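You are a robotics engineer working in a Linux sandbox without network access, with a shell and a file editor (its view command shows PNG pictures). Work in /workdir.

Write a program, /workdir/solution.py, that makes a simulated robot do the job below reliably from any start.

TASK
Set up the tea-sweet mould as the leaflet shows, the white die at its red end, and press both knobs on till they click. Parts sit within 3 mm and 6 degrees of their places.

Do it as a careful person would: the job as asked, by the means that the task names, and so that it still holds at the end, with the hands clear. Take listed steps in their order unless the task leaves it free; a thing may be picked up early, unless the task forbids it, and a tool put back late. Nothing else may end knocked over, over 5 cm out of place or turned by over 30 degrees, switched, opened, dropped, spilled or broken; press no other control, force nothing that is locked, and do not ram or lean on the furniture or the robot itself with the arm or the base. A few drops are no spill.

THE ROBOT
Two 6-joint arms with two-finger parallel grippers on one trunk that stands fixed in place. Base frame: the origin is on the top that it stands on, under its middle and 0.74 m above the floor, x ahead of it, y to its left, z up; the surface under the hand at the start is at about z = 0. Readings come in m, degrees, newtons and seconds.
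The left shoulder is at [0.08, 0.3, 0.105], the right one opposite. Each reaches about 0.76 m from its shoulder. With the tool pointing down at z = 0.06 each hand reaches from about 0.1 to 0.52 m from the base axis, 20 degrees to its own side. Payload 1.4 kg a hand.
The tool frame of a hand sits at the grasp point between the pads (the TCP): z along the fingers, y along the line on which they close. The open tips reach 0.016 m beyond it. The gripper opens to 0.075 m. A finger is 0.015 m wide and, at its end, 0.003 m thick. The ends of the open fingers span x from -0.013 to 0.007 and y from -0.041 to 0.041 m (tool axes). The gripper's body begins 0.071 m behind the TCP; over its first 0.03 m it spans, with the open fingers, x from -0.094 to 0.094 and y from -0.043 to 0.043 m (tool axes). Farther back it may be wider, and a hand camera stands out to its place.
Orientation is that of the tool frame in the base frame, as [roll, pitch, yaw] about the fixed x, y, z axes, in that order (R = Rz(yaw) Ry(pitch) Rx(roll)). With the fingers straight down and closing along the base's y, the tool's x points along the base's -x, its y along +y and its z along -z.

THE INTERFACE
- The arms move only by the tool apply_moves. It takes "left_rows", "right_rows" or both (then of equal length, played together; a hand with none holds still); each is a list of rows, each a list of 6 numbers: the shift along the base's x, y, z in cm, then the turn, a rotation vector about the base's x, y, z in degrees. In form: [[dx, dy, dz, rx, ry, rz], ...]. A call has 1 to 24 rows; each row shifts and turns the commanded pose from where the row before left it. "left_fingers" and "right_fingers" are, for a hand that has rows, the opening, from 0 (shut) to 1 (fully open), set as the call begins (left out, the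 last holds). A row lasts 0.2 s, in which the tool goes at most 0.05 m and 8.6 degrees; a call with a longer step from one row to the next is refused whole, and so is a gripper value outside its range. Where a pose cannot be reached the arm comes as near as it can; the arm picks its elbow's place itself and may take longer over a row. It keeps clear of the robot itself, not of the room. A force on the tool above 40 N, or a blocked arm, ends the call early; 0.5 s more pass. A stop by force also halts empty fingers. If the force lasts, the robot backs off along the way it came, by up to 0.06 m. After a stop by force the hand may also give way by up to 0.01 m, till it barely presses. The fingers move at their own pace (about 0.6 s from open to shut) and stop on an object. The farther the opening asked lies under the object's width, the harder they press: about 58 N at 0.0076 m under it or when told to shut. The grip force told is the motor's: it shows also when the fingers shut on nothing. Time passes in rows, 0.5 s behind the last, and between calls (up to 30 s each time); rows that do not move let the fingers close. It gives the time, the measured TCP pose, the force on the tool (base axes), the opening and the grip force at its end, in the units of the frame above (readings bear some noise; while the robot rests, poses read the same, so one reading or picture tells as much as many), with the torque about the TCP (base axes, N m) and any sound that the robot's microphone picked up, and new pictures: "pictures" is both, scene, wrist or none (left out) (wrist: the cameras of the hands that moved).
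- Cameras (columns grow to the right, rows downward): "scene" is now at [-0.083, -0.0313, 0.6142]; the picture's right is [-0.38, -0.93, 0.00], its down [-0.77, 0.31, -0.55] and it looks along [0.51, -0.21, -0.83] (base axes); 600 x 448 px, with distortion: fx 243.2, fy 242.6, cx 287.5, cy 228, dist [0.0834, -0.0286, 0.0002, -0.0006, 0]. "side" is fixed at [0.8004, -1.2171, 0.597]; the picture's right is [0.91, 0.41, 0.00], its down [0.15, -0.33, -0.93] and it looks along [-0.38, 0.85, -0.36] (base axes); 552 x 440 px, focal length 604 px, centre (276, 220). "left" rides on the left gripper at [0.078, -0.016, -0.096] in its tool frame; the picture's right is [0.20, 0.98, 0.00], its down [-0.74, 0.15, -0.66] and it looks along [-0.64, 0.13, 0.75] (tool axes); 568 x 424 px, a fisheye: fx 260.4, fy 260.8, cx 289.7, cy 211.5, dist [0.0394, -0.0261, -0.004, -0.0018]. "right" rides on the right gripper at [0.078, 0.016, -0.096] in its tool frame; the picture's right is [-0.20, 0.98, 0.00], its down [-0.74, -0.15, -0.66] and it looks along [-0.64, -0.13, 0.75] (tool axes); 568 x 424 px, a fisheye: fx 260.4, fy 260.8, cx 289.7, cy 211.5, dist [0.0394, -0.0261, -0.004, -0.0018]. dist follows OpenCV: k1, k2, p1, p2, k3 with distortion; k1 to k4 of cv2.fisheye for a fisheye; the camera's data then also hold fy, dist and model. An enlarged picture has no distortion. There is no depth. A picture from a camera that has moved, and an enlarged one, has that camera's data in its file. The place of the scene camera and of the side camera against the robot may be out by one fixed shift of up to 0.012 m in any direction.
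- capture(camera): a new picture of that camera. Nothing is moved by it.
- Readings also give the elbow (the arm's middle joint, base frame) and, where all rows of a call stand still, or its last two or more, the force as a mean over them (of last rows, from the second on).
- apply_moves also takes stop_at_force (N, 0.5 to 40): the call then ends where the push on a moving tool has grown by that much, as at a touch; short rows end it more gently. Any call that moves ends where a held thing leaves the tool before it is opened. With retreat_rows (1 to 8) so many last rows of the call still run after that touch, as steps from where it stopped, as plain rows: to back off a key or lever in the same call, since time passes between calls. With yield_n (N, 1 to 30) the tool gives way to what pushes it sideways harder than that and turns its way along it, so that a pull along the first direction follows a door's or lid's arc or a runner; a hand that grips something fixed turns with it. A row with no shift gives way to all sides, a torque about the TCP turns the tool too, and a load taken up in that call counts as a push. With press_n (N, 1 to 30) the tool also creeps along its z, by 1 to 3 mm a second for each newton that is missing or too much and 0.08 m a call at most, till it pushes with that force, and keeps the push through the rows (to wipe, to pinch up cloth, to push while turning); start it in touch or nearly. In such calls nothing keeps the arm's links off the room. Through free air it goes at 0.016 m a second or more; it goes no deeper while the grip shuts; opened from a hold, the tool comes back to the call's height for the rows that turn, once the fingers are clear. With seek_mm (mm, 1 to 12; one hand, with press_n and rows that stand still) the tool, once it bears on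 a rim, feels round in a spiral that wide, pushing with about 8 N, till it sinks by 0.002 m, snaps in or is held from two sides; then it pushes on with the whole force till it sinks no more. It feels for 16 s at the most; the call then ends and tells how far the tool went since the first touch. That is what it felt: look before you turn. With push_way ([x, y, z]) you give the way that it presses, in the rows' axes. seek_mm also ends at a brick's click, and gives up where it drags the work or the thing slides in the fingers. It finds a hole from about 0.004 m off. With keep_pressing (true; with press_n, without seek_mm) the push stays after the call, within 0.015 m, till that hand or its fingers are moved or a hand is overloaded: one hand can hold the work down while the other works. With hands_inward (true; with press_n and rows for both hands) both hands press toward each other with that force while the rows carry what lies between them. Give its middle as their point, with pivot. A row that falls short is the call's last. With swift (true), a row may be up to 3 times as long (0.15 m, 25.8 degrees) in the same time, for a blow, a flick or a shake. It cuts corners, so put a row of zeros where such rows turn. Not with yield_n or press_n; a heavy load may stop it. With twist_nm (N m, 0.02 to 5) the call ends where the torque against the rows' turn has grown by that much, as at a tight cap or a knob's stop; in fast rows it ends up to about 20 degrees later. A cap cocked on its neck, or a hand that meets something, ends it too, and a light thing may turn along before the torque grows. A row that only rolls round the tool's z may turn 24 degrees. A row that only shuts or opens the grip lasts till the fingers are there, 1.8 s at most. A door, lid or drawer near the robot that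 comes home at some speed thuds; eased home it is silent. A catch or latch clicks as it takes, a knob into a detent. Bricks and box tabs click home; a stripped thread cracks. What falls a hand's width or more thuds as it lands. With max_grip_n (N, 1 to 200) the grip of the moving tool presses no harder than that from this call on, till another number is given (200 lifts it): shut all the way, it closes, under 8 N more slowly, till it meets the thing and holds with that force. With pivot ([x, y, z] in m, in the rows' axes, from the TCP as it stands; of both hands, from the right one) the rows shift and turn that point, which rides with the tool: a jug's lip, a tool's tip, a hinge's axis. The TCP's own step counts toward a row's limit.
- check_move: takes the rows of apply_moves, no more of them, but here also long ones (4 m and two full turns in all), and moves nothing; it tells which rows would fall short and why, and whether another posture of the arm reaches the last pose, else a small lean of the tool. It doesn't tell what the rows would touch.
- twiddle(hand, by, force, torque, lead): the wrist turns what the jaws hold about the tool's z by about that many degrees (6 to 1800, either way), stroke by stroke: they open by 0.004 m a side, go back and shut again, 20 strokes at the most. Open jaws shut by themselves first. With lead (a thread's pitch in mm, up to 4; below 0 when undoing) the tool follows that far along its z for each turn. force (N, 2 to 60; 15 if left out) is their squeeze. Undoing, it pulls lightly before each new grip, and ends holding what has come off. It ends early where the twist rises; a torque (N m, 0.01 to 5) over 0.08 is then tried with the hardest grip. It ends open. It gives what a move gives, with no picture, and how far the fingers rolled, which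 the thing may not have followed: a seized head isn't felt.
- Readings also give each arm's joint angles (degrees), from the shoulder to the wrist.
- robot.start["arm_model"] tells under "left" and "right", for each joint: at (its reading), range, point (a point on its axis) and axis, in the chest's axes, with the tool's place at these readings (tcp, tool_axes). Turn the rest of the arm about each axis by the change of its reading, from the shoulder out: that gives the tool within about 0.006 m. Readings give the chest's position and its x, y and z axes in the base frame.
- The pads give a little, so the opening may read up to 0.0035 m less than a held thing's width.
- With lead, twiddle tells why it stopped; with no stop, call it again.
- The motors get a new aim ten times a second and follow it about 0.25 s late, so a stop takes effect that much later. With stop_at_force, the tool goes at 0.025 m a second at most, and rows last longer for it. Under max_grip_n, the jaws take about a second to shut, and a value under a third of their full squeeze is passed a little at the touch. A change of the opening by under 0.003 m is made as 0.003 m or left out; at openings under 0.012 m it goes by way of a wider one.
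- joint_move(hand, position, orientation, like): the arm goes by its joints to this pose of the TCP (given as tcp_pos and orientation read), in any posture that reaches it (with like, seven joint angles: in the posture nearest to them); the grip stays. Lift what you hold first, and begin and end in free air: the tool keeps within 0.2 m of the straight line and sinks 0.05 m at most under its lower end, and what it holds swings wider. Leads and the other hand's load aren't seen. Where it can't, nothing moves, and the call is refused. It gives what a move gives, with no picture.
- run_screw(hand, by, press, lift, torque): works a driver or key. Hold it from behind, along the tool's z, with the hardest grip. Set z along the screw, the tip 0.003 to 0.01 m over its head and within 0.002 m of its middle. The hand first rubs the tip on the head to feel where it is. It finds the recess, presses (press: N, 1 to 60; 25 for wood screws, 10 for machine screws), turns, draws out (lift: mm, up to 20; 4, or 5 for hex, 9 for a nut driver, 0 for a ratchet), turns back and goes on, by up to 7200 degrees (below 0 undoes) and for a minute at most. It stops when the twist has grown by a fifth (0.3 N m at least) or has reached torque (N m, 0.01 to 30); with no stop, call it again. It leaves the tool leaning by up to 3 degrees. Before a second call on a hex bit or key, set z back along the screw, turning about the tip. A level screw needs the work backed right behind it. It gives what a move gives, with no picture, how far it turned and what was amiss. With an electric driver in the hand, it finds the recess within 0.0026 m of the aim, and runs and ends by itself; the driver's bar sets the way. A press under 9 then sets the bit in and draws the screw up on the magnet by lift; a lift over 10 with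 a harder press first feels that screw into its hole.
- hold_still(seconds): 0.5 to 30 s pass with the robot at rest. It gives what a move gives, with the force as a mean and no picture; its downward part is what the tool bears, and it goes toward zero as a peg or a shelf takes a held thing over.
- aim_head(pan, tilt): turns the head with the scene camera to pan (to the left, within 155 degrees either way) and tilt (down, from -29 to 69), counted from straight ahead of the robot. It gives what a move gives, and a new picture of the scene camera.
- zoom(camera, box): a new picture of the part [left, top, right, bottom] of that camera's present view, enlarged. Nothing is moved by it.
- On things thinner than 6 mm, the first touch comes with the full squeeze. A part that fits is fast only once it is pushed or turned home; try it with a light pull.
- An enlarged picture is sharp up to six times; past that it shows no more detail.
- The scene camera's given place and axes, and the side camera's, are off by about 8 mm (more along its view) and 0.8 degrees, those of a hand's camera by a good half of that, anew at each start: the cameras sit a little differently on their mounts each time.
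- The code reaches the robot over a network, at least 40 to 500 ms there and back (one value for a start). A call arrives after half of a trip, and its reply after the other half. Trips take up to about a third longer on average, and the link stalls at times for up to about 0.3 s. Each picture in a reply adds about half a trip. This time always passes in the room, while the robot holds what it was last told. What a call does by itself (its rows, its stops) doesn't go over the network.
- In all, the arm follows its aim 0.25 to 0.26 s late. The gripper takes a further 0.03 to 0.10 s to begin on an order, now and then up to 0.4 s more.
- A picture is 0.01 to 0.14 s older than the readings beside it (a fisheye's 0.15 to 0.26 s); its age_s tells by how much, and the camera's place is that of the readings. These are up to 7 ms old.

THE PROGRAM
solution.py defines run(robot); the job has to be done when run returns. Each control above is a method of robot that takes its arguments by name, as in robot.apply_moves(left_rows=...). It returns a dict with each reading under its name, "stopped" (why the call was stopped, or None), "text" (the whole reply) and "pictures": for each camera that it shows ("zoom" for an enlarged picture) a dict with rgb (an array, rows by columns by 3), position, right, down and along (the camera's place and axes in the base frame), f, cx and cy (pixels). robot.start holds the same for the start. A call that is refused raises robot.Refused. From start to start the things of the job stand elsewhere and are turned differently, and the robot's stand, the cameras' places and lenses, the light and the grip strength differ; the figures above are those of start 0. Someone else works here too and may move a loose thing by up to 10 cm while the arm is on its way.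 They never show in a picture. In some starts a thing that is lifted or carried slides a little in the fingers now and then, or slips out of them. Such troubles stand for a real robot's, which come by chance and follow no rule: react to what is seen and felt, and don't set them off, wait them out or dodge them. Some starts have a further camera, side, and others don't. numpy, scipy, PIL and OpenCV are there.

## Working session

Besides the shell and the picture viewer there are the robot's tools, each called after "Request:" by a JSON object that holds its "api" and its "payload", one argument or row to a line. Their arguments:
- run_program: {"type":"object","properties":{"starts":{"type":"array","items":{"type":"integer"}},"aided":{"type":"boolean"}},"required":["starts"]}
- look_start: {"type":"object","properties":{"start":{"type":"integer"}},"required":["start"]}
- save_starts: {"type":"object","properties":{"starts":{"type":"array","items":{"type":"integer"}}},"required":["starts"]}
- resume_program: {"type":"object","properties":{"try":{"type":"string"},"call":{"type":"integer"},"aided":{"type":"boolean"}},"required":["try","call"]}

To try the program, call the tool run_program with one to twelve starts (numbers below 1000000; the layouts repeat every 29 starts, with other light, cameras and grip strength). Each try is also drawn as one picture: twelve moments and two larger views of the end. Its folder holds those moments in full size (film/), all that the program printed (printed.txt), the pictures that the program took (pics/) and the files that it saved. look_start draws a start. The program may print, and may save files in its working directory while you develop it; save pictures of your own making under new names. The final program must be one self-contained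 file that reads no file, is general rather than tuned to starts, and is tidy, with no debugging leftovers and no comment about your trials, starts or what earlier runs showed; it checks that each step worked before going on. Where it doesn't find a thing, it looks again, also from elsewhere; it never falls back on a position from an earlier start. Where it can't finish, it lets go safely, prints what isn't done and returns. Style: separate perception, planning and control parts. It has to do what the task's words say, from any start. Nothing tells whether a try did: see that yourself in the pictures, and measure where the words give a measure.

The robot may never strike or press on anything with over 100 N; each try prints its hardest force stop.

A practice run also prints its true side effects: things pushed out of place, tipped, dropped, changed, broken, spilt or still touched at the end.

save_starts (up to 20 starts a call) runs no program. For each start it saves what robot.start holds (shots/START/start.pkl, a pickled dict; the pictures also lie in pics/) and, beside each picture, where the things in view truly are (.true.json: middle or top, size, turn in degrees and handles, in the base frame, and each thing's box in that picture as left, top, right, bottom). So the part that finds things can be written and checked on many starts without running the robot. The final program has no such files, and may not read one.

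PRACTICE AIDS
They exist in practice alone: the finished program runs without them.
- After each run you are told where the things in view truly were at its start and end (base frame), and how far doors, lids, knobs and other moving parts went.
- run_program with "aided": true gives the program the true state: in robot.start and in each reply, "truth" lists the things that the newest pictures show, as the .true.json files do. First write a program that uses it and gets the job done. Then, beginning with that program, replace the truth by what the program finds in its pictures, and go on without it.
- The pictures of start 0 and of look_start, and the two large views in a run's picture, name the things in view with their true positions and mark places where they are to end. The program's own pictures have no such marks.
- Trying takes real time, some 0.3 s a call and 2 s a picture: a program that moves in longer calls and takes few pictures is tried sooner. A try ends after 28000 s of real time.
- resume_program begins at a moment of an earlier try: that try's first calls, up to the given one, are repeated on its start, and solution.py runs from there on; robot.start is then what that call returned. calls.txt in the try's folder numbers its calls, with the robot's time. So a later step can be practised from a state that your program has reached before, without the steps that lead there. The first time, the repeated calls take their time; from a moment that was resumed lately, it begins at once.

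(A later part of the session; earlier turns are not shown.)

View /workdir/runs/044_start381/film.png

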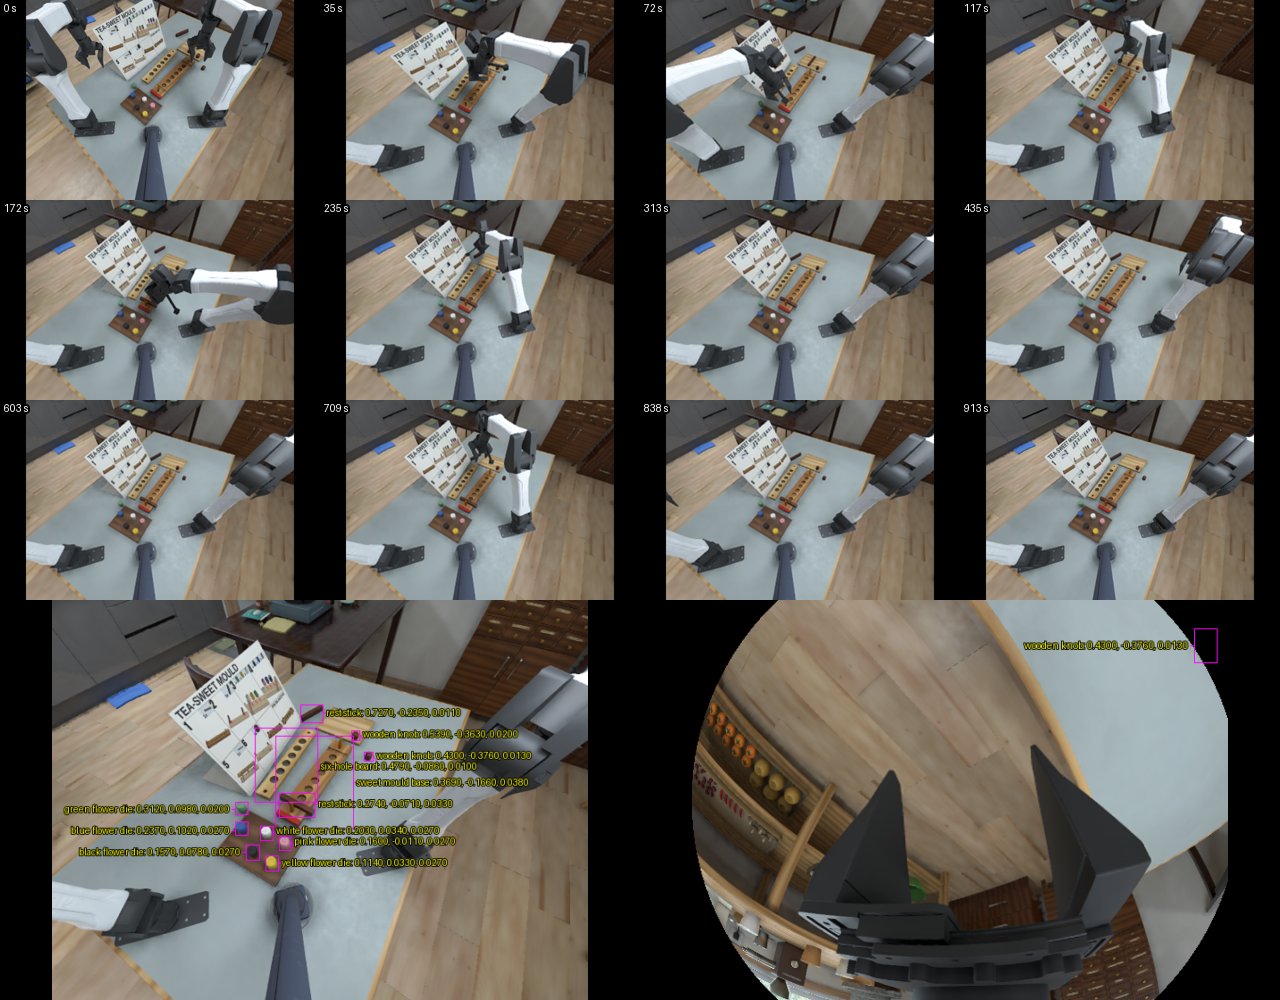

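```bash
cd /workdir; ls; wc -l src/*.py
```

```text
build.py
dev
lay.py
mont.py
pics
runs
shots
solution.py
solution_final_037.py
solution_final_041.py
solution_final_044.py
src
src_v1
src_v10
src_v11
src_v12
src_v2
src_v3
src_v4
src_v5
src_v6
src_v7
src_v8
src_v9
start0
v
   119 src/a_geometry.py
   105 src/b_kinematics.py
   405 src/c_shapes.py
   281 src/d_vision.py
   472 src/e_eyes.py
   449 src/f_planner.py
   153 src/g_arm.py
   476 src/h_job.py
  2460 total
```

```bash
cd /workdir; grep -n "def \|^class " src/e_*.py src/f_*.py src/g_*.py src/h_*.py | head -200
```

```text
src/e_eyes.py:6:class Sighting:
src/e_eyes.py:13:    def of(cls, q, view, fit, shift_noise, turn_noise):
src/e_eyes.py:18:    def miss(self, T):
src/e_eyes.py:22:def spreads(mm, degrees):
src/e_eyes.py:36:def calibrate(model, moulds, fingers, guess, guess_spread):
src/e_eyes.py:40:    def adopt(x):
src/e_eyes.py:46:    def misses(x):
src/e_eyes.py:57:class Find:
src/e_eyes.py:62:def groundings(kind, view, T):
src/e_eyes.py:73:def rated(kind, views, T, spread):
src/e_eyes.py:79:def distinct(finds, kind):
src/e_eyes.py:88:def best_fit(shape, views, starts, spread, prior, axes=None, reaches=FAR_REACHES):
src/e_eyes.py:92:def fit_plank(plank, views, guess, spread, axes=None, starts=None):
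src/e_eyes.py:100:def fit_leaflet(view, starts):
src/e_eyes.py:113:class Eyes:
src/e_eyes.py:119:    def __init__(self, robot, world):
src/e_eyes.py:132:    def picture(self, camera, T=None, bodies=()):
src/e_eyes.py:139:    def enlarged(self, camera, view, points):
src/e_eyes.py:149:    def hand_bodies(arm, sides=(-1, 1)):
src/e_eyes.py:152:    def hand_view(self, arm):
src/e_eyes.py:155:    def hand_views(self, arm, points):
src/e_eyes.py:160:    def in_front(self, view, T, but=()):
src/e_eyes.py:166:    def refine(self, kind, views, T):
src/e_eyes.py:181:    def find_table(self, view):
src/e_eyes.py:195:    def on_table(self, points):
src/e_eyes.py:198:    def find_leaflet(self, view):
src/e_eyes.py:201:    def hiding_places(self, kind):
src/e_eyes.py:212:    def find_fixtures(self):
src/e_eyes.py:228:    def register_scene(self):
src/e_eyes.py:240:    def find_mould_again(self, wide):
src/e_eyes.py:253:    def find_obstacles_again(self, wide):
src/e_eyes.py:264:    def survey(self):
src/e_eyes.py:275:    def find_missing(self, views_for, bodies=()):
src/e_eyes.py:286:    def finds(self, kind, views, allowed, bodies=(), but=()):
src/e_eyes.py:303:    def doubt(self, part, T):
src/e_eyes.py:310:    def sight_mould(self, arm, moulds, fingers):
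src/e_eyes.py:325:    def look_around(self, arm):
src/e_eyes.py:331:    def look_at(self, arm, part):
src/e_eyes.py:359:    def in_sight(self, view, hand, part):
src/e_eyes.py:365:    def right_way_round(kind, view, T):
src/e_eyes.py:375:    def track(self, view, hand, part, needed):
src/e_eyes.py:377:        def near(points):
src/e_eyes.py:392:    def fit_load(self, arm, views):
src/e_eyes.py:412:    def fit_mould(self, arm, views, guess, spread, bodies):
src/e_eyes.py:424:    def inspect(self, arm, mould, spread):
src/e_eyes.py:437:    def check(self, arm, kind, seat, mould):
src/e_eyes.py:462:    def slide_of(self, arm, stick, middle):
src/f_planner.py:11:def elbow_room(model, q):
src/f_planner.py:25:def hand_attitude(heading, tilt=0.0, lean=0.0):
src/f_planner.py:31:class Grip:
src/f_planner.py:40:    def rights(self):
src/f_planner.py:44:def upright_grip(kind, tip_height, place, tilt, lean=0, skew=0):
src/f_planner.py:55:def square_grips(kind):
src/f_planner.py:66:def far_grips(kind):
src/f_planner.py:75:def end_grips():
src/f_planner.py:80:def turning_grip(kind, cost, axis, start, turn, pad, tilt, heading=0):
src/f_planner.py:94:def lying_grips(kind):
src/f_planner.py:106:def inverted_grips(kind):
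src/f_planner.py:112:def tool_poses(kind, T, hold):
src/f_planner.py:118:def backed_off(tool):
src/f_planner.py:122:def wide_opening(kind):
src/f_planner.py:126:def loose_opening(kind):
src/f_planner.py:131:class Transfer:
src/f_planner.py:140:class Stroke:
src/f_planner.py:149:def cheapest(plans):
src/f_planner.py:153:class Planner:
src/f_planner.py:154:    def __init__(self, world, arms):
src/f_planner.py:160:    def trying(self, T):
src/f_planner.py:168:    def mistrust(self, T):
src/f_planner.py:175:    def obstacles(self, but=None):
src/f_planner.py:186:    def clearance(points, obstacles):
src/f_planner.py:196:    def strain(model, T):
src/f_planner.py:208:    def best_pose(self, arm, options, opening, but, floor=0.0, rise=0.02, nearby=0.0, least=1.5 * MM):
src/f_planner.py:229:    def placing(self, arm, kind, hold, goal, entry=0.0, lenient=False):
src/f_planner.py:234:    def seating(self, arm, grip, step):
src/f_planner.py:238:    def picking(self, part, grips, last):
src/f_planner.py:249:    def swings_clear(self, part, pick):
src/f_planner.py:252:    def transfer(self, part, step, spots, last=None):
src/f_planner.py:261:    def delivery(self, part, step, spots, last):
src/f_planner.py:277:    def free_spots(self, kind, spots, arms, reach=0.33, turns=(0,), rest=np.eye(3)):
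src/f_planner.py:291:    def by_way_of(self, pick, kind, places, onward=lambda T: 0.0):
src/f_planner.py:297:    def stopover(self, pick, kind, spots, step):
src/f_planner.py:304:    def righting(self, part, spots, last):
src/f_planner.py:311:        def plan(pick):
src/f_planner.py:323:    def meeting(self, giver):
src/f_planner.py:343:    def strokes(self, stick, bare):
src/f_planner.py:359:    def lay_by(self, arm, spots):
src/f_planner.py:368:    def way_out(self, arm):
src/f_planner.py:376:    def route(self, arm, goal):
src/f_planner.py:382:        def rise(q, height):
src/f_planner.py:388:        def drawn_in(q):
src/f_planner.py:403:    def viewpoints(self, arm):
src/f_planner.py:423:    def lookouts(self, places):
src/f_planner.py:438:    def parking(arm):
src/f_planner.py:444:def between(postures, step):
src/g_arm.py:5:class Arm:
src/g_arm.py:12:    def __init__(self, robot, hand):
src/g_arm.py:22:    def take(self, reply):
src/g_arm.py:28:    def tool(self):
src/g_arm.py:32:    def held(self):
src/g_arm.py:35:    def grips(self, kind, askew=12 * MM):
src/g_arm.py:38:    def accept(self, reply):
src/g_arm.py:48:    def call(self, rows, **options):
src/g_arm.py:51:    def swing(self, q):
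src/g_arm.py:63:    def realign(self):
src/g_arm.py:68:    def play(self, postures):
src/g_arm.py:79:    def follow(self, path, pace=0.028):
src/g_arm.py:89:    def straight(self, T, pace=0.012):
src/g_arm.py:97:    def plumb(self, T, height, step=1.3 * MM, linger=4, shake=(0.8, 0.5)):
src/g_arm.py:109:    def settle(self, T, tolerance, tries=2):
src/g_arm.py:125:    def relax(self):
src/g_arm.py:129:    def grip(self, opening):
src/g_arm.py:132:    def pushing(self, q, point, force):
src/g_arm.py:137:    def press(self, point, force):
src/g_arm.py:145:    def stroke(self, T, point, shift, force):
src/h_job.py:5:class Job:
src/h_job.py:15:    def __init__(self, robot):
src/h_job.py:26:    def travel(self, arm, q):
src/h_job.py:33:    def park(self):
src/h_job.py:41:    def prepare(self):
src/h_job.py:61:    def calibrate(self, arm, mould_spread):
src/h_job.py:74:    def find(self, step):
src/h_job.py:76:        def known():
src/h_job.py:92:    def look_at(self, arm, part):
src/h_job.py:96:    def draw_near(self, stick, stroke):
src/h_job.py:112:    def plan_from_above(self, part, step):
src/h_job.py:128:    def approach(self, part, step):
src/h_job.py:154:    def grasp(plan, kind, height):
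src/h_job.py:171:    def pick(self, part, step):
src/h_job.py:187:    def carry(self, arm, goal, entry, offset):
src/h_job.py:199:    def let_go(arm, kind):
src/h_job.py:205:    def set_down(self, arm, spot):
src/h_job.py:214:    def hand_over(self, giver):
src/h_job.py:242:    def present(self, arm, step):
src/h_job.py:258:    def line_up(self, arm, step, mould, seat):
src/h_job.py:273:    def push_in(arm, step, goal):
src/h_job.py:287:    def centre(arm, goal, along):
src/h_job.py:298:    def click(self, arm, point):
src/h_job.py:304:    def thumb(self, arm, goal):
src/h_job.py:316:    def seat_load(self, arm, step, mould, seat):
src/h_job.py:337:    def insert(self, arm, step):
src/h_job.py:349:    def confirm(self, arm, step, part, seat, mould):
src/h_job.py:363:    def sits_home(self, part, step):
src/h_job.py:373:    def recentre(self, part):
src/h_job.py:401:    def do(self, step):
src/h_job.py:417:    def clear_hands(self):
src/h_job.py:430:    def give_up_load(self):
src/h_job.py:439:    def recover(self):
src/h_job.py:444:    def persist(self, task, tries=8):
src/h_job.py:457:    def run(self):
src/h_job.py:474:def run(robot):
```

```bash
cd /workdir; cat src/f_planner.py
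```

```text
# =====================================================================================================
# Planning
# =====================================================================================================

TRAVEL_HEIGHT = 0.105       # of the lowest point of the hand and its load
ARM_FOOT = Cylinder((45, 0), (45, 130))
ARM_PLATE = Box((60, 200, 90))
JAWS = np.vstack([Hand(45 * MM).on_side(Hand.FINGER_SKIN[::2], side) for side in (-1, 1)] + [skin(Hand.PALM, 16 * MM)])


def elbow_room(model, q):
    """What is left of the room that the robot keeps between a hand and the foot and upper arm of its own arm."""
    if q[2] < 115 * DEG:
        return np.inf
    arm = model.kinematics
    T = shifted(arm.forward(q), -arm.foot)
    out = unit(apply(T, arm.wrist_in_tool) * (1, 1, 0))
    upper = out * np.sin(q[1]) + UP * np.cos(q[1])
    camera = apply(T @ model.given_mount, (0, 0, -16 * MM)) - out * arm.shoulder.imag - UP * arm.shoulder.real
    points = apply(T, JAWS)
    return min(min(ARM_FOOT.distance(points).min(), ARM_PLATE.distance(points).min()) - 18 * MM,
               np.linalg.norm(camera - upper * max(camera @ upper, 0)) - 62 * MM)


def hand_attitude(heading, tilt=0.0, lean=0.0):
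    """The hand points down and its camera looks towards `heading`; `tilt` lifts the fingers that way."""
    return rot(UP * heading) @ rot(X * lean) @ rot(Y * (np.pi - tilt))


@dataclass(eq=False)
class Grip:
    """A way to hold a part. The holds are the tool's poses in the part's frame."""
    cost: float
    hold: np.ndarray
    carried: np.ndarray         # the hold to reckon with, once the part is lifted
    askew: float = 0.0          # how much wider than the part the fingers may stay
    rest: np.ndarray = None     # how a toppled part comes to rest when it is set down

    @property
    def rights(self):
        return upright(self.rest)


def upright_grip(kind, tip_height, place, tilt, lean=0, skew=0):
    """A grip given in mm and degrees. The fingers turn the part square, and roll it by anything up to their own lean."""
    R, pivot = hand_attitude(skew * DEG, tilt * DEG, lean * DEG), pose(p=X * place * MM)
    height = tip_height * MM - kind.depth(np.eye(3)) - (Hand.TIP[:, ::2] @ R[2, ::2]).min()
    hold = pivot @ pose(R, UP * height - Hand.PAD * R[:, 2] * (1, 1, 0))
    carried = pivot @ pose(rot(-X * lean * DEG / 2) @ rot(-UP * skew * DEG)) @ inv(pivot) @ hold
    cost = (tilt / 25) ** 2 + (place / 40) ** 2 + (lean / 15) ** 2 + (skew / 20) ** 2
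    return Grip(cost, hold, carried, abs(lean) * 0.35 * MM)


@cache
def square_grips(kind):
    if kind is STICK:
        tip_height, places, tilts = 9.5, (19, 27, -32, -45), (0, 10, 20, 30, 38, 45, -15, -30)
    elif kind is BOARD:
        tip_height, places, tilts = 5, (0,), (0, 10, 20, -10)
    else:
        tip_height, places, tilts = 5.5 if kind is KNOB else 17, (0,), (0, 10, 20, 30, 38, 45, -12, -25, -35, -45)
    return [upright_grip(kind, tip_height, place, tilt) for place, tilt in itertools.product(places, tilts)]


@cache
def far_grips(kind):
    """The crooked ways to take a stick by its end when it is otherwise out of reach."""
    places, tilts = (-48, -38, 48), (-30, -15, 0, 15, 30, 38, 44)
    leans, skews = (-33, -24, -13, 0, 13, 24, 33), (-28, -14, 0, 14, 28)
    ways = itertools.product(places, tilts, leans, skews)
    return [upright_grip(kind, 9.5, *way) for way in ways if any(way[2:])] if kind is STICK else []


@cache
def end_grips():
    """The ways to take a stick by the end that stands out from under the board."""
    return [upright_grip(STICK, 9.5, place, tilt) for place in (47, 51) for tilt in (0, 10, 20, -12)]


def turning_grip(kind, cost, axis, start, turn, pad, tilt, heading=0):
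    """A grip on a part that has toppled by `start` degrees about a level axis, to turn it by `turn` degrees.

    A low hand cannot make a whole quarter turn, so the part is set down on an edge and falls the rest of the way.
    """
    R, end = hand_attitude(heading * DEG, tilt * DEG), round((start + turn) / 90) * 90
    before, on_edge, after = (pose(rot(axis * angle * DEG)) for angle in (start, start + turn, end))
    hold = inv(before) @ pose(R, np.array(pad) * MM - Hand.PAD * R[:, 2])
    carried = inv(after) @ shifted(on_edge, UP * (kind.depth(on_edge) - kind.depth(after))) @ hold
    askew = np.ptp(kind.solid.vertices @ hold[:3, 1]) - kind.width + MM * (kind is STICK)
    return Grip(cost, hold, carried, askew, (np.eye(3), ON_SIDE, ON_HEAD)[abs(end) // 90])


@cache
def lying_grips(kind):
    """The ways to take a part that lies on its side."""
    if kind is STICK:
        return [turning_grip(kind, (tilt / 25) ** 2 + 3 * (place == 0), X, side * 90, 0, (place, 0, 2 + tilt / 12), tilt)
                for side, place, tilt in itertools.product((-1, 1), (0, 38, -44), (0, 15, 30, 42))]
    near_top = (-0.35 * kind.solid.half[1] / MM, 0, 0)
    return ([turning_grip(kind, (44 - tilt) / 7, Y, -90, tilt + 39, near_top, tilt) for tilt in (44, 37)]
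            + [turning_grip(kind, (tilt / 25 - 0.6) ** 2 + (heading != 0) * 2, Y, start, 0, (0, 0, 0), tilt, heading)
               for start, heading, tilt in itertools.product((-90, 90), (0, -25, 25, 90), (-44, -30, -15, 0, 15, 30, 42))])


@cache
def inverted_grips(kind):
    """The ways to take a die or knob that stands on its head: to lay it down, or only to move it."""
    return ([turning_grip(kind, (44 - tilt) / 7, Y, -180, tilt + 30, (0, 0, 0), tilt) for tilt in (44, 37)]
            + [turning_grip(kind, 5 + (tilt / 25) ** 2, Y, -180, 0, (0, 0, 3), tilt) for tilt in (-30, -15, 0, 20)])


def tool_poses(kind, T, hold):
    """The tool's poses for this hold on a part at T. A round part is gripped across its level diameter."""
    poses = [T @ turn @ hold for turn in kind.turns]
    return [P for P in poses if P[2, 2] < 0 and not (kind.round and abs(P[2, 1]) > 0.13)]


def backed_off(tool):
    return tool @ pose(p=(0, 0, -0.07))


def wide_opening(kind):
    return min(kind.width + 22 * MM, MAX_OPENING)


def loose_opening(kind):
    return kind.width + 7 * MM


@dataclass
class Transfer:
    cost: float
    arm: object
    grip: Grip
    pick: np.ndarray            # the tool's pose at the part
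    spot: np.ndarray = None     # where the part is set down for another grip; None if it goes to its seat


@dataclass
class Stroke:
    """A way to draw a part over the table under a fingertip."""
    cost: float
    arm: object
    touch: np.ndarray           # the tool's pose at the part
    tip: np.ndarray             # the point that touches, in the tool's frame
    shift: np.ndarray


def cheapest(plans):
    return min((plan for plan in plans if plan and plan.cost < np.inf), key=lambda plan: plan.cost, default=None)


class Planner:
    def __init__(self, world, arms):
        self.world, self.arms = world, arms
        self.failures = []
        self.caution = 1.0      # the share of the usual room that is kept around things

    @contextmanager
    def trying(self, T):
        """Notes the tool pose if something goes wrong with it, so that other ways are preferred from then on."""
        try:
            yield
        except Mishap:
            self.failures.append(T)
            raise

    def mistrust(self, T):
        """The cost of a tool pose for being like those that failed."""
        turns = [angle_between(failed, T) for failed in self.failures if gap(failed, T) < 0.03]
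        return sum(2 * np.exp(-(turn / (20 * DEG)) ** 2) for turn in turns)

    # ----- clearance and reach -----

    def obstacles(self, but=None):
        """Solids with their poses and the room that their uncertain places call for."""
        world = self.world
        found = [(MOULD.solid, world.mould, 0.0)] + [(PEG.solid, world.mould @ flat_pose(at * MM, 0), 0.0) for at in PEGS]
        found += [(part.kind.solid, part.T, 2 * MM * (part.seat is None)) for part in world.parts
                  if part.T is not None and part is not but]
        found += [(LEAFLET.solid, world.leaflet, 8 * MM), (MAST.solid, world.mast, 3 * MM), (MAST.POLE, world.mast, 6 * MM)]
        found = [(solid, T, room * self.caution) for solid, T, room in found]
        return found + [(ARM_FOOT, pose(p=arm.model.foot), 10 * MM) for arm in self.arms]

    @staticmethod
    def clearance(points, obstacles):
        low, high = points.min(0) - 0.05, points.max(0) + 0.05
        least = 0.05
        for solid, T, room in obstacles:
            corners = apply(T, solid.vertices)
            if (corners.max(0) > low).all() and (corners.min(0) < high).all():
                least = min(least, solid.distance(apply(inv(T), points)).min() - room)
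        return least

    @staticmethod
    def strain(model, T):
        """Grows as the joints near their limits, and is infinite where the pose cannot be reached."""
        q = model.joints(T)
        slack = model.kinematics.slack(q)
        if slack.min() < 2.5 * DEG:
            return np.inf
        room = elbow_room(model, q)
        if room < -3 * MM:
            return np.inf
        stretch = max(STEADY_BEND - model.bend(q), 0) / (8 * DEG)
        return 2 * np.exp(-slack / (12 * DEG)).sum() + (q[5] / (150 * DEG)) ** 2 + 3 * np.exp(-room / (6 * MM)) + stretch

    def best_pose(self, arm, options, opening, but, floor=0.0, rise=0.02, nearby=0.0, least=1.5 * MM):
        """The best of these tool poses, which the hand comes down to, and its cost."""
        skin, obstacles = Hand(opening).skin(), self.obstacles(but)
        costs = [max(self.strain(arm.model, shifted(T, UP * z)) for z in (0, rise))
                 + nearby * angle_between(arm.tool, T) + self.mistrust(T) for T in options]
        best = (np.inf, None)
        for i in np.argsort(costs):
            if costs[i] >= best[0]:
                break
            points = apply(options[i], skin)
            heights, lean = points[:, 2] - floor, abs(options[i][2, 1])     # a leaning hand may brush the floor
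            if heights.min() < (3 - 13 * lean) * MM or heights[-len(Hand.BODY_SKIN):].min() < 10 * MM:
                continue
            room = self.clearance(np.vstack([points + UP * z for z in (0, 0.015, 0.035, 0.06)]), obstacles)
            cost = costs[i] + np.exp(-room / (5 * MM)) * 3
            if room > least and cost < best[0]:
                best = (cost, options[i])
        return best

    # ----- grips -----

    def placing(self, arm, kind, hold, goal, entry=0.0, lenient=False):
        """The cost and the tool pose for bringing a held part to `goal`. If `lenient`, the hand may brush things."""
        floor, least = (-15 * MM, -MM) if lenient else (0.0, 1.5 * MM)
        return self.best_pose(arm, tool_poses(kind, goal, hold), loose_opening(kind), None, floor, entry + 0.02, least=least)

    def seating(self, arm, grip, step):
        """The cost of bringing the step's part to its seat in this grip."""
        return self.placing(arm, step.kind, grip.hold, self.world.mould @ step.seat, step.entry)[0]

    def picking(self, part, grips, last):
        """The picks that these grips allow, the best first. Those like the `last` one are preferred."""
        floor, picks = min(part.T[2, 3] - part.kind.depth(part.T), 2 * TRAY_FLOOR), []
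        for arm, grip in itertools.product(self.arms, grips):
            same = last is not None and arm is last.arm
            options = tool_poses(part.kind, part.T, grip.hold)
            cost, T = self.best_pose(arm, options, wide_opening(part.kind), part, floor, nearby=1.5 * same)
            if T is not None:
                picks.append(Transfer(grip.cost + cost - 0.6 * (same and grip is last.grip), arm, grip, T))
        return sorted(picks, key=lambda pick: pick.cost)

    def swings_clear(self, part, pick):
        return self.clearance(apply(pick.pick @ inv(pick.grip.carried), part.kind.skin), self.obstacles(part)) > 2 * MM

    def transfer(self, part, step, spots, last=None):
        """The best next move for a part. The hand passes closer to other things if there is no other way."""
        for self.caution in (1.0, 0.0):
            plan = self.delivery(part, step, spots, last) if upright(part.T) else self.righting(part, spots, last)
            if plan:
                break
        self.caution = 1.0
        return plan

    def delivery(self, part, step, spots, last):
        """The best way to bring a part to its seat: in one go, or by way of one of the bare `spots`."""
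        kind, start = part.kind, part.T
        picks = self.picking(part, square_grips(kind), last)
        part.T = None
        plans = [replace(pick, cost=pick.cost + self.seating(pick.arm, pick.grip, step)) for pick in picks]
        part.T = start
        if all(plan.cost > 5 for plan in plans):
            picks += [pick for pick in self.picking(part, far_grips(kind), last) if self.swings_clear(part, pick)]
            for first in sorted(picks, key=lambda pick: pick.cost)[:3]:
                plan = self.stopover(first, kind, spots, step)
                if plan and gap(plan.spot, start) > 0.05:
                    plans.append(replace(plan, cost=plan.cost + 2))
                    break
        return cheapest(plans)

    def free_spots(self, kind, spots, arms, reach=0.33, turns=(0,), rest=np.eye(3)):
        """Poses of the part on bare table, about this far from these arms, and turned by these degrees from their way."""
        feet = np.array([arm.model.foot for arm in arms])
        awkward = ((np.linalg.norm(spots[:, None] - feet, axis=2) - reach) ** 2).sum(1)
        obstacles, room, found = self.obstacles(), 0.015 if kind is BOARD else 0.03, []
        for spot in spots[np.argsort(awkward)][::7]:
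            if len(found) >= 14 * len(turns):
                break
            if all(np.linalg.norm(spot[:2] - T[:2, 3]) > 0.035 for T in found):
                way = yaw_of(self.world.mould) if kind is BOARD else np.arctan2(*(spot - feet[-1])[1::-1])
                poses = [flat_pose(*spot[:2], kind.depth(rest), way + turn * DEG) @ pose(rest) for turn in turns]
                found += [T for T in poses if self.clearance(apply(T, kind.skin), obstacles) > room]
        return found

    def by_way_of(self, pick, kind, places, onward=lambda T: 0.0):
        """The pick with the best of these places to set the part down; `onward` is the cost of going on from one."""
        costs = [self.placing(pick.arm, kind, pick.grip.carried, T)[0] for T in places]
        return cheapest(replace(pick, cost=pick.cost + cost + onward(T), spot=T)
                        for cost, T in zip(costs, places) if cost < np.inf)

    def stopover(self, pick, kind, spots, step):
        """The pick with a bare place from where the part is best brought to its seat."""
        grips = square_grips(kind)
        taker = min(self.arms, key=lambda arm: min(grip.cost + self.seating(arm, grip, step) for grip in grips))
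        return self.by_way_of(pick, kind, self.free_spots(kind, spots, (pick.arm, taker)),
                              lambda T: self.placing(taker, kind, grips[0].hold, T)[0])

    def righting(self, part, spots, last):
        """The best way to stand a toppled part up, or else to bring it a step nearer to that."""
        kind = part.kind
        picks = self.picking(part, lying_grips(kind) if lying(part.T) else inverted_grips(kind), last)
        if kind is STICK:       # it is passed to the other hand
            return cheapest(picks)

        def plan(pick):
            if pick.grip.rights:
                return self.by_way_of(pick, kind, self.free_spots(kind, spots, [pick.arm], 0.22))
            rest = pick.grip.rest
            following = (lying_grips(kind) if lying(rest) else inverted_grips(kind))[0].hold
            places = self.free_spots(kind, spots, [pick.arm], 0.28, (-90, -45, -135, 0, 180) if lying(rest) else (0,), rest)
            return self.by_way_of(pick, kind, places,
                                  lambda T: min(self.placing(arm, kind, following, T)[0] for arm in self.arms))

        return (cheapest(map(plan, [pick for pick in picks if pick.grip.rights][:3]))
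                or cheapest(map(plan, [pick for pick in picks if not pick.grip.rights][:3])))

    def meeting(self, giver):
        """Where a stick that is held on its side is best passed on: the giver's tool pose, and the other hand's pick.

        The stick points ahead, between the arms, and each hand leans halfway to its own side.
        """
        taker, hand, found = self.arms[giver is self.arms[0]], Hand(wide_opening(STICK)).skin(), []
        for ahead, flip in itertools.product((0.25, 0.31, 0.37), (0, np.pi)):
            stick = pose(rot(X * (np.sign(giver.model.foot[1]) * np.pi / 4 + flip)), (ahead, 0, 0.18))
            for giving in tool_poses(STICK, stick, giver.load.hold):
                effort, near = self.best_pose(giver, [giving], giver.opening, None)[0], KDTree(apply(giving, hand))
                for grip, rest in itertools.product(square_grips(STICK), (np.eye(3), ON_HEAD)):
                    for T in tool_poses(STICK, stick @ pose(rest), grip.hold) if grip.cost < 1.5 else ():
                        crowding = 20 * np.exp(-near.query(apply(T, hand))[0].min() / (12 * MM))
                        cost = effort + self.best_pose(taker, [T], wide_opening(STICK), None)[0] + crowding
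                        found.append((giving, Transfer(cost, taker, grip, T)))
        best = min(found, key=lambda option: option[1].cost)
        if best[1].cost > 12:
            raise Mishap("the hands have no room to pass the stick on")
        return best

    def strokes(self, stick, bare):
        """The ways in which a nearly level hand can draw a stick that is out of reach nearer, to a `bare` place."""
        tips = np.vstack([Hand(MAX_OPENING).on_side(Hand.TIP[2:4], side) for side in (-1, 1)])
        for arm, end, pitch, roll in itertools.product(self.arms, (-1, 1), (66, 70, 73, 76), (-85, 85)):
            foot, point = arm.model.foot, apply(stick.T, X * end * 0.038) + UP * stick.kind.depth(stick.T)
            out = unit((point - foot) * (1, 1, 0))
            shifts = (bare - point) * (1, 1, 0)
            misses = abs(np.linalg.norm(bare - foot, axis=1) - 0.63) + 0.5 * np.linalg.norm(shifts, axis=1)
            shift = shifts[np.argmin(misses)]
            R = hand_attitude(np.arctan2(out[1], out[0]), pitch * DEG) @ rot(UP * roll * DEG)
            tip = tips[np.argsort(tips @ R[2])[:2]].mean(0)
            touch = pose(R, point + out * 6 * MM - R @ tip)
            if shift @ out < -0.03 and misses.min() < 0.12:
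                costs = [self.best_pose(arm, [shifted(touch, shift * share)], MAX_OPENING, stick)[0] for share in (0, 0.5, 1)]
                yield Stroke(max(costs) + pitch / 20, arm, touch, tip, shift)

    def lay_by(self, arm, spots):
        """A bare place where the arm can set down what it holds."""
        kind, hold = arm.load.part.kind, arm.load.hold
        places = [T for rest in kind.rests for T in self.free_spots(kind, spots, [arm], 0.3, (0, 90), rest)]
        return min(places, key=lambda T: self.placing(arm, kind, hold, T, lenient=True)[0]
                   + 3 * gap(T, arm.tool) + 5 * lying(T))

    # ----- ways -----

    def way_out(self, arm):
        """The level shift after which the hand and its load have room to rise."""
        points = np.vstack([apply(arm.held, arm.load.part.kind.skin), apply(arm.tool, Hand(arm.opening).skin())])
        sweep, obstacles = np.vstack([points + UP * z for z in (0, 0.02, 0.04)]), self.obstacles()
        shifts = [arm.tool[:3, 1] * (1, 1, 0) * across * MM for across in range(-36, 37, 4)]
        rooms = [min(self.clearance(sweep + shift, obstacles), 14 * MM) for shift in shifts]
        return shifts[np.argmax(rooms - 0.1 * np.linalg.norm(shifts, axis=1))]

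    def route(self, arm, goal):
        """Joint angles that lead up, over and down to the joint angles `goal`, or as near as the arm is steady."""
        model, skin, obstacles = arm.model, Hand(arm.opening).skin(), self.obstacles()
        if arm.load:
            skin = np.vstack([skin, apply(inv(arm.load.hold), arm.load.part.kind.skin)])

        def rise(q, height):
            T, bend = model.tool(q), np.clip(model.bend(q), LEAST_BEND, STEADY_BEND)
            lift = height - apply(T, skin)[:, 2].min()
            lifts = np.linspace(0, lift, max(int(lift / 0.015) + 2, 1))[1:]
            return [q] + [model.nearest_joints(shifted(T, UP * z), bend) for z in lifts]

        def drawn_in(q):
            return np.r_[q[0], 5 * DEG, 100 * DEG, 68 * DEG, np.pi / 2, q[5]]

        goal, best = model.nearest_joints(model.tool(goal), STEADY_BEND), (-np.inf, None)
        for height, draw_in in itertools.product((TRAVEL_HEIGHT, TRAVEL_HEIGHT + 0.04), ((), (0,), (1,), (0, 1))):
            up, down = rise(arm.q, height), rise(goal, height)[::-1]
            over = between([up[-1], *(drawn_in((up[-1], down[0])[end]) for end in draw_in), down[0]], 6 * DEG)
            rooms = [min(self.clearance(apply(model.tool(q), skin), obstacles), elbow_room(model, q) + 10 * MM) for q in over]
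            spare = min(rooms) - min(rooms[0], rooms[-1], 15 * MM)
            if spare > best[0]:
                best = (spare, up + over + down)
            if spare > -MM:
                break
        return best[1]

    def viewpoints(self, arm):
        """Joint angles from which the hand's camera sees the mould, the best first, then ever more different ones."""
        model, mould, skin, obstacles = arm.model, self.world.mould, Hand(MAX_OPENING).skin(), self.obstacles()
        marks = apply(mould, line((-190, 0, MOULD_TOP), (190, 0, MOULD_TOP), 20)[0])
        options = []
        for along, turn, (tilt, lean, z) in itertools.product(np.arange(-0.24, 0.2, 0.06), (-75, -40, 0, 40, 75), (
                (0, 0, 0.14), (10, 10, 0.17), (10, -10, 0.15), (25, 0, 0.16), (-12, 0, 0.14))):
            place = apply(mould, (along, 0, z))
            radial = np.arctan2(*(place - model.foot)[1::-1])
            T = pose(rot(UP * radial) @ rot(-Y * tilt * DEG) @ hand_attitude(turn * DEG, 0, lean * DEG), place)
            x, y, depth = apply(inv(T @ model.given_mount), marks).T
            seen = ((np.hypot(x, y) < 1.3 * depth) & (-0.75 * depth < y) & (y < 0.1 * depth) & (depth < 0.3)).sum()
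            if seen >= 11 and self.strain(model, T) < 3 and self.clearance(apply(T, skin), obstacles) > 0.035:
                options.append((seen, model.joints(T)))
        chosen = [max(options, key=lambda option: option[0] - abs(option[1][5]))[1]] if options else []
        while 0 < len(chosen) < min(len(options), 10):
            chosen.append(max(options, key=lambda option: min(
                np.linalg.norm((option[1] - q) * (1.5, 1, 1, 1, 2, 0.6)) for q in chosen))[1])
        return chosen

    def lookouts(self, places):
        """For each of these places on the table that a hand's camera can look down at: the arm and its joint angles."""
        obstacles, skin = self.obstacles(), Hand(MAX_OPENING).skin()
        for place in places:
            options = []
            for arm, heading, tilt in itertools.product(self.arms, np.radians(np.arange(0, 360, 30)), (0, 25 * DEG)):
                ahead = rot(UP * heading) @ X * (0.02 + 0.3 * tilt)
                T = pose(hand_attitude(heading, tilt), place - ahead + UP * 0.135)
                options.append((self.strain(arm.model, T) + 3 * tilt, arm, T))
            for strain, arm, T in sorted(options, key=lambda option: option[0]):
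                if strain < 5 and self.clearance(apply(T, skin), obstacles) > 0.015:
                    yield arm, arm.model.joints(T)
                    break

    @staticmethod
    def parking(arm):
        foot = arm.model.foot
        side = np.sign(foot[1])
        return arm.model.joints(pose(hand_attitude(side * 70 * DEG), foot + (0.09, side * 0.25, 0.15)))


def between(postures, step):
    """The postures, with more between them so that no joint moves farther than `step` at a time."""
    path = [postures[0]]
    for a, b in zip(postures, postures[1:]):
        path += list(np.linspace(a, b, int(np.ceil(abs(b - a).max() / step)) + 1)[1:])
    return path
```

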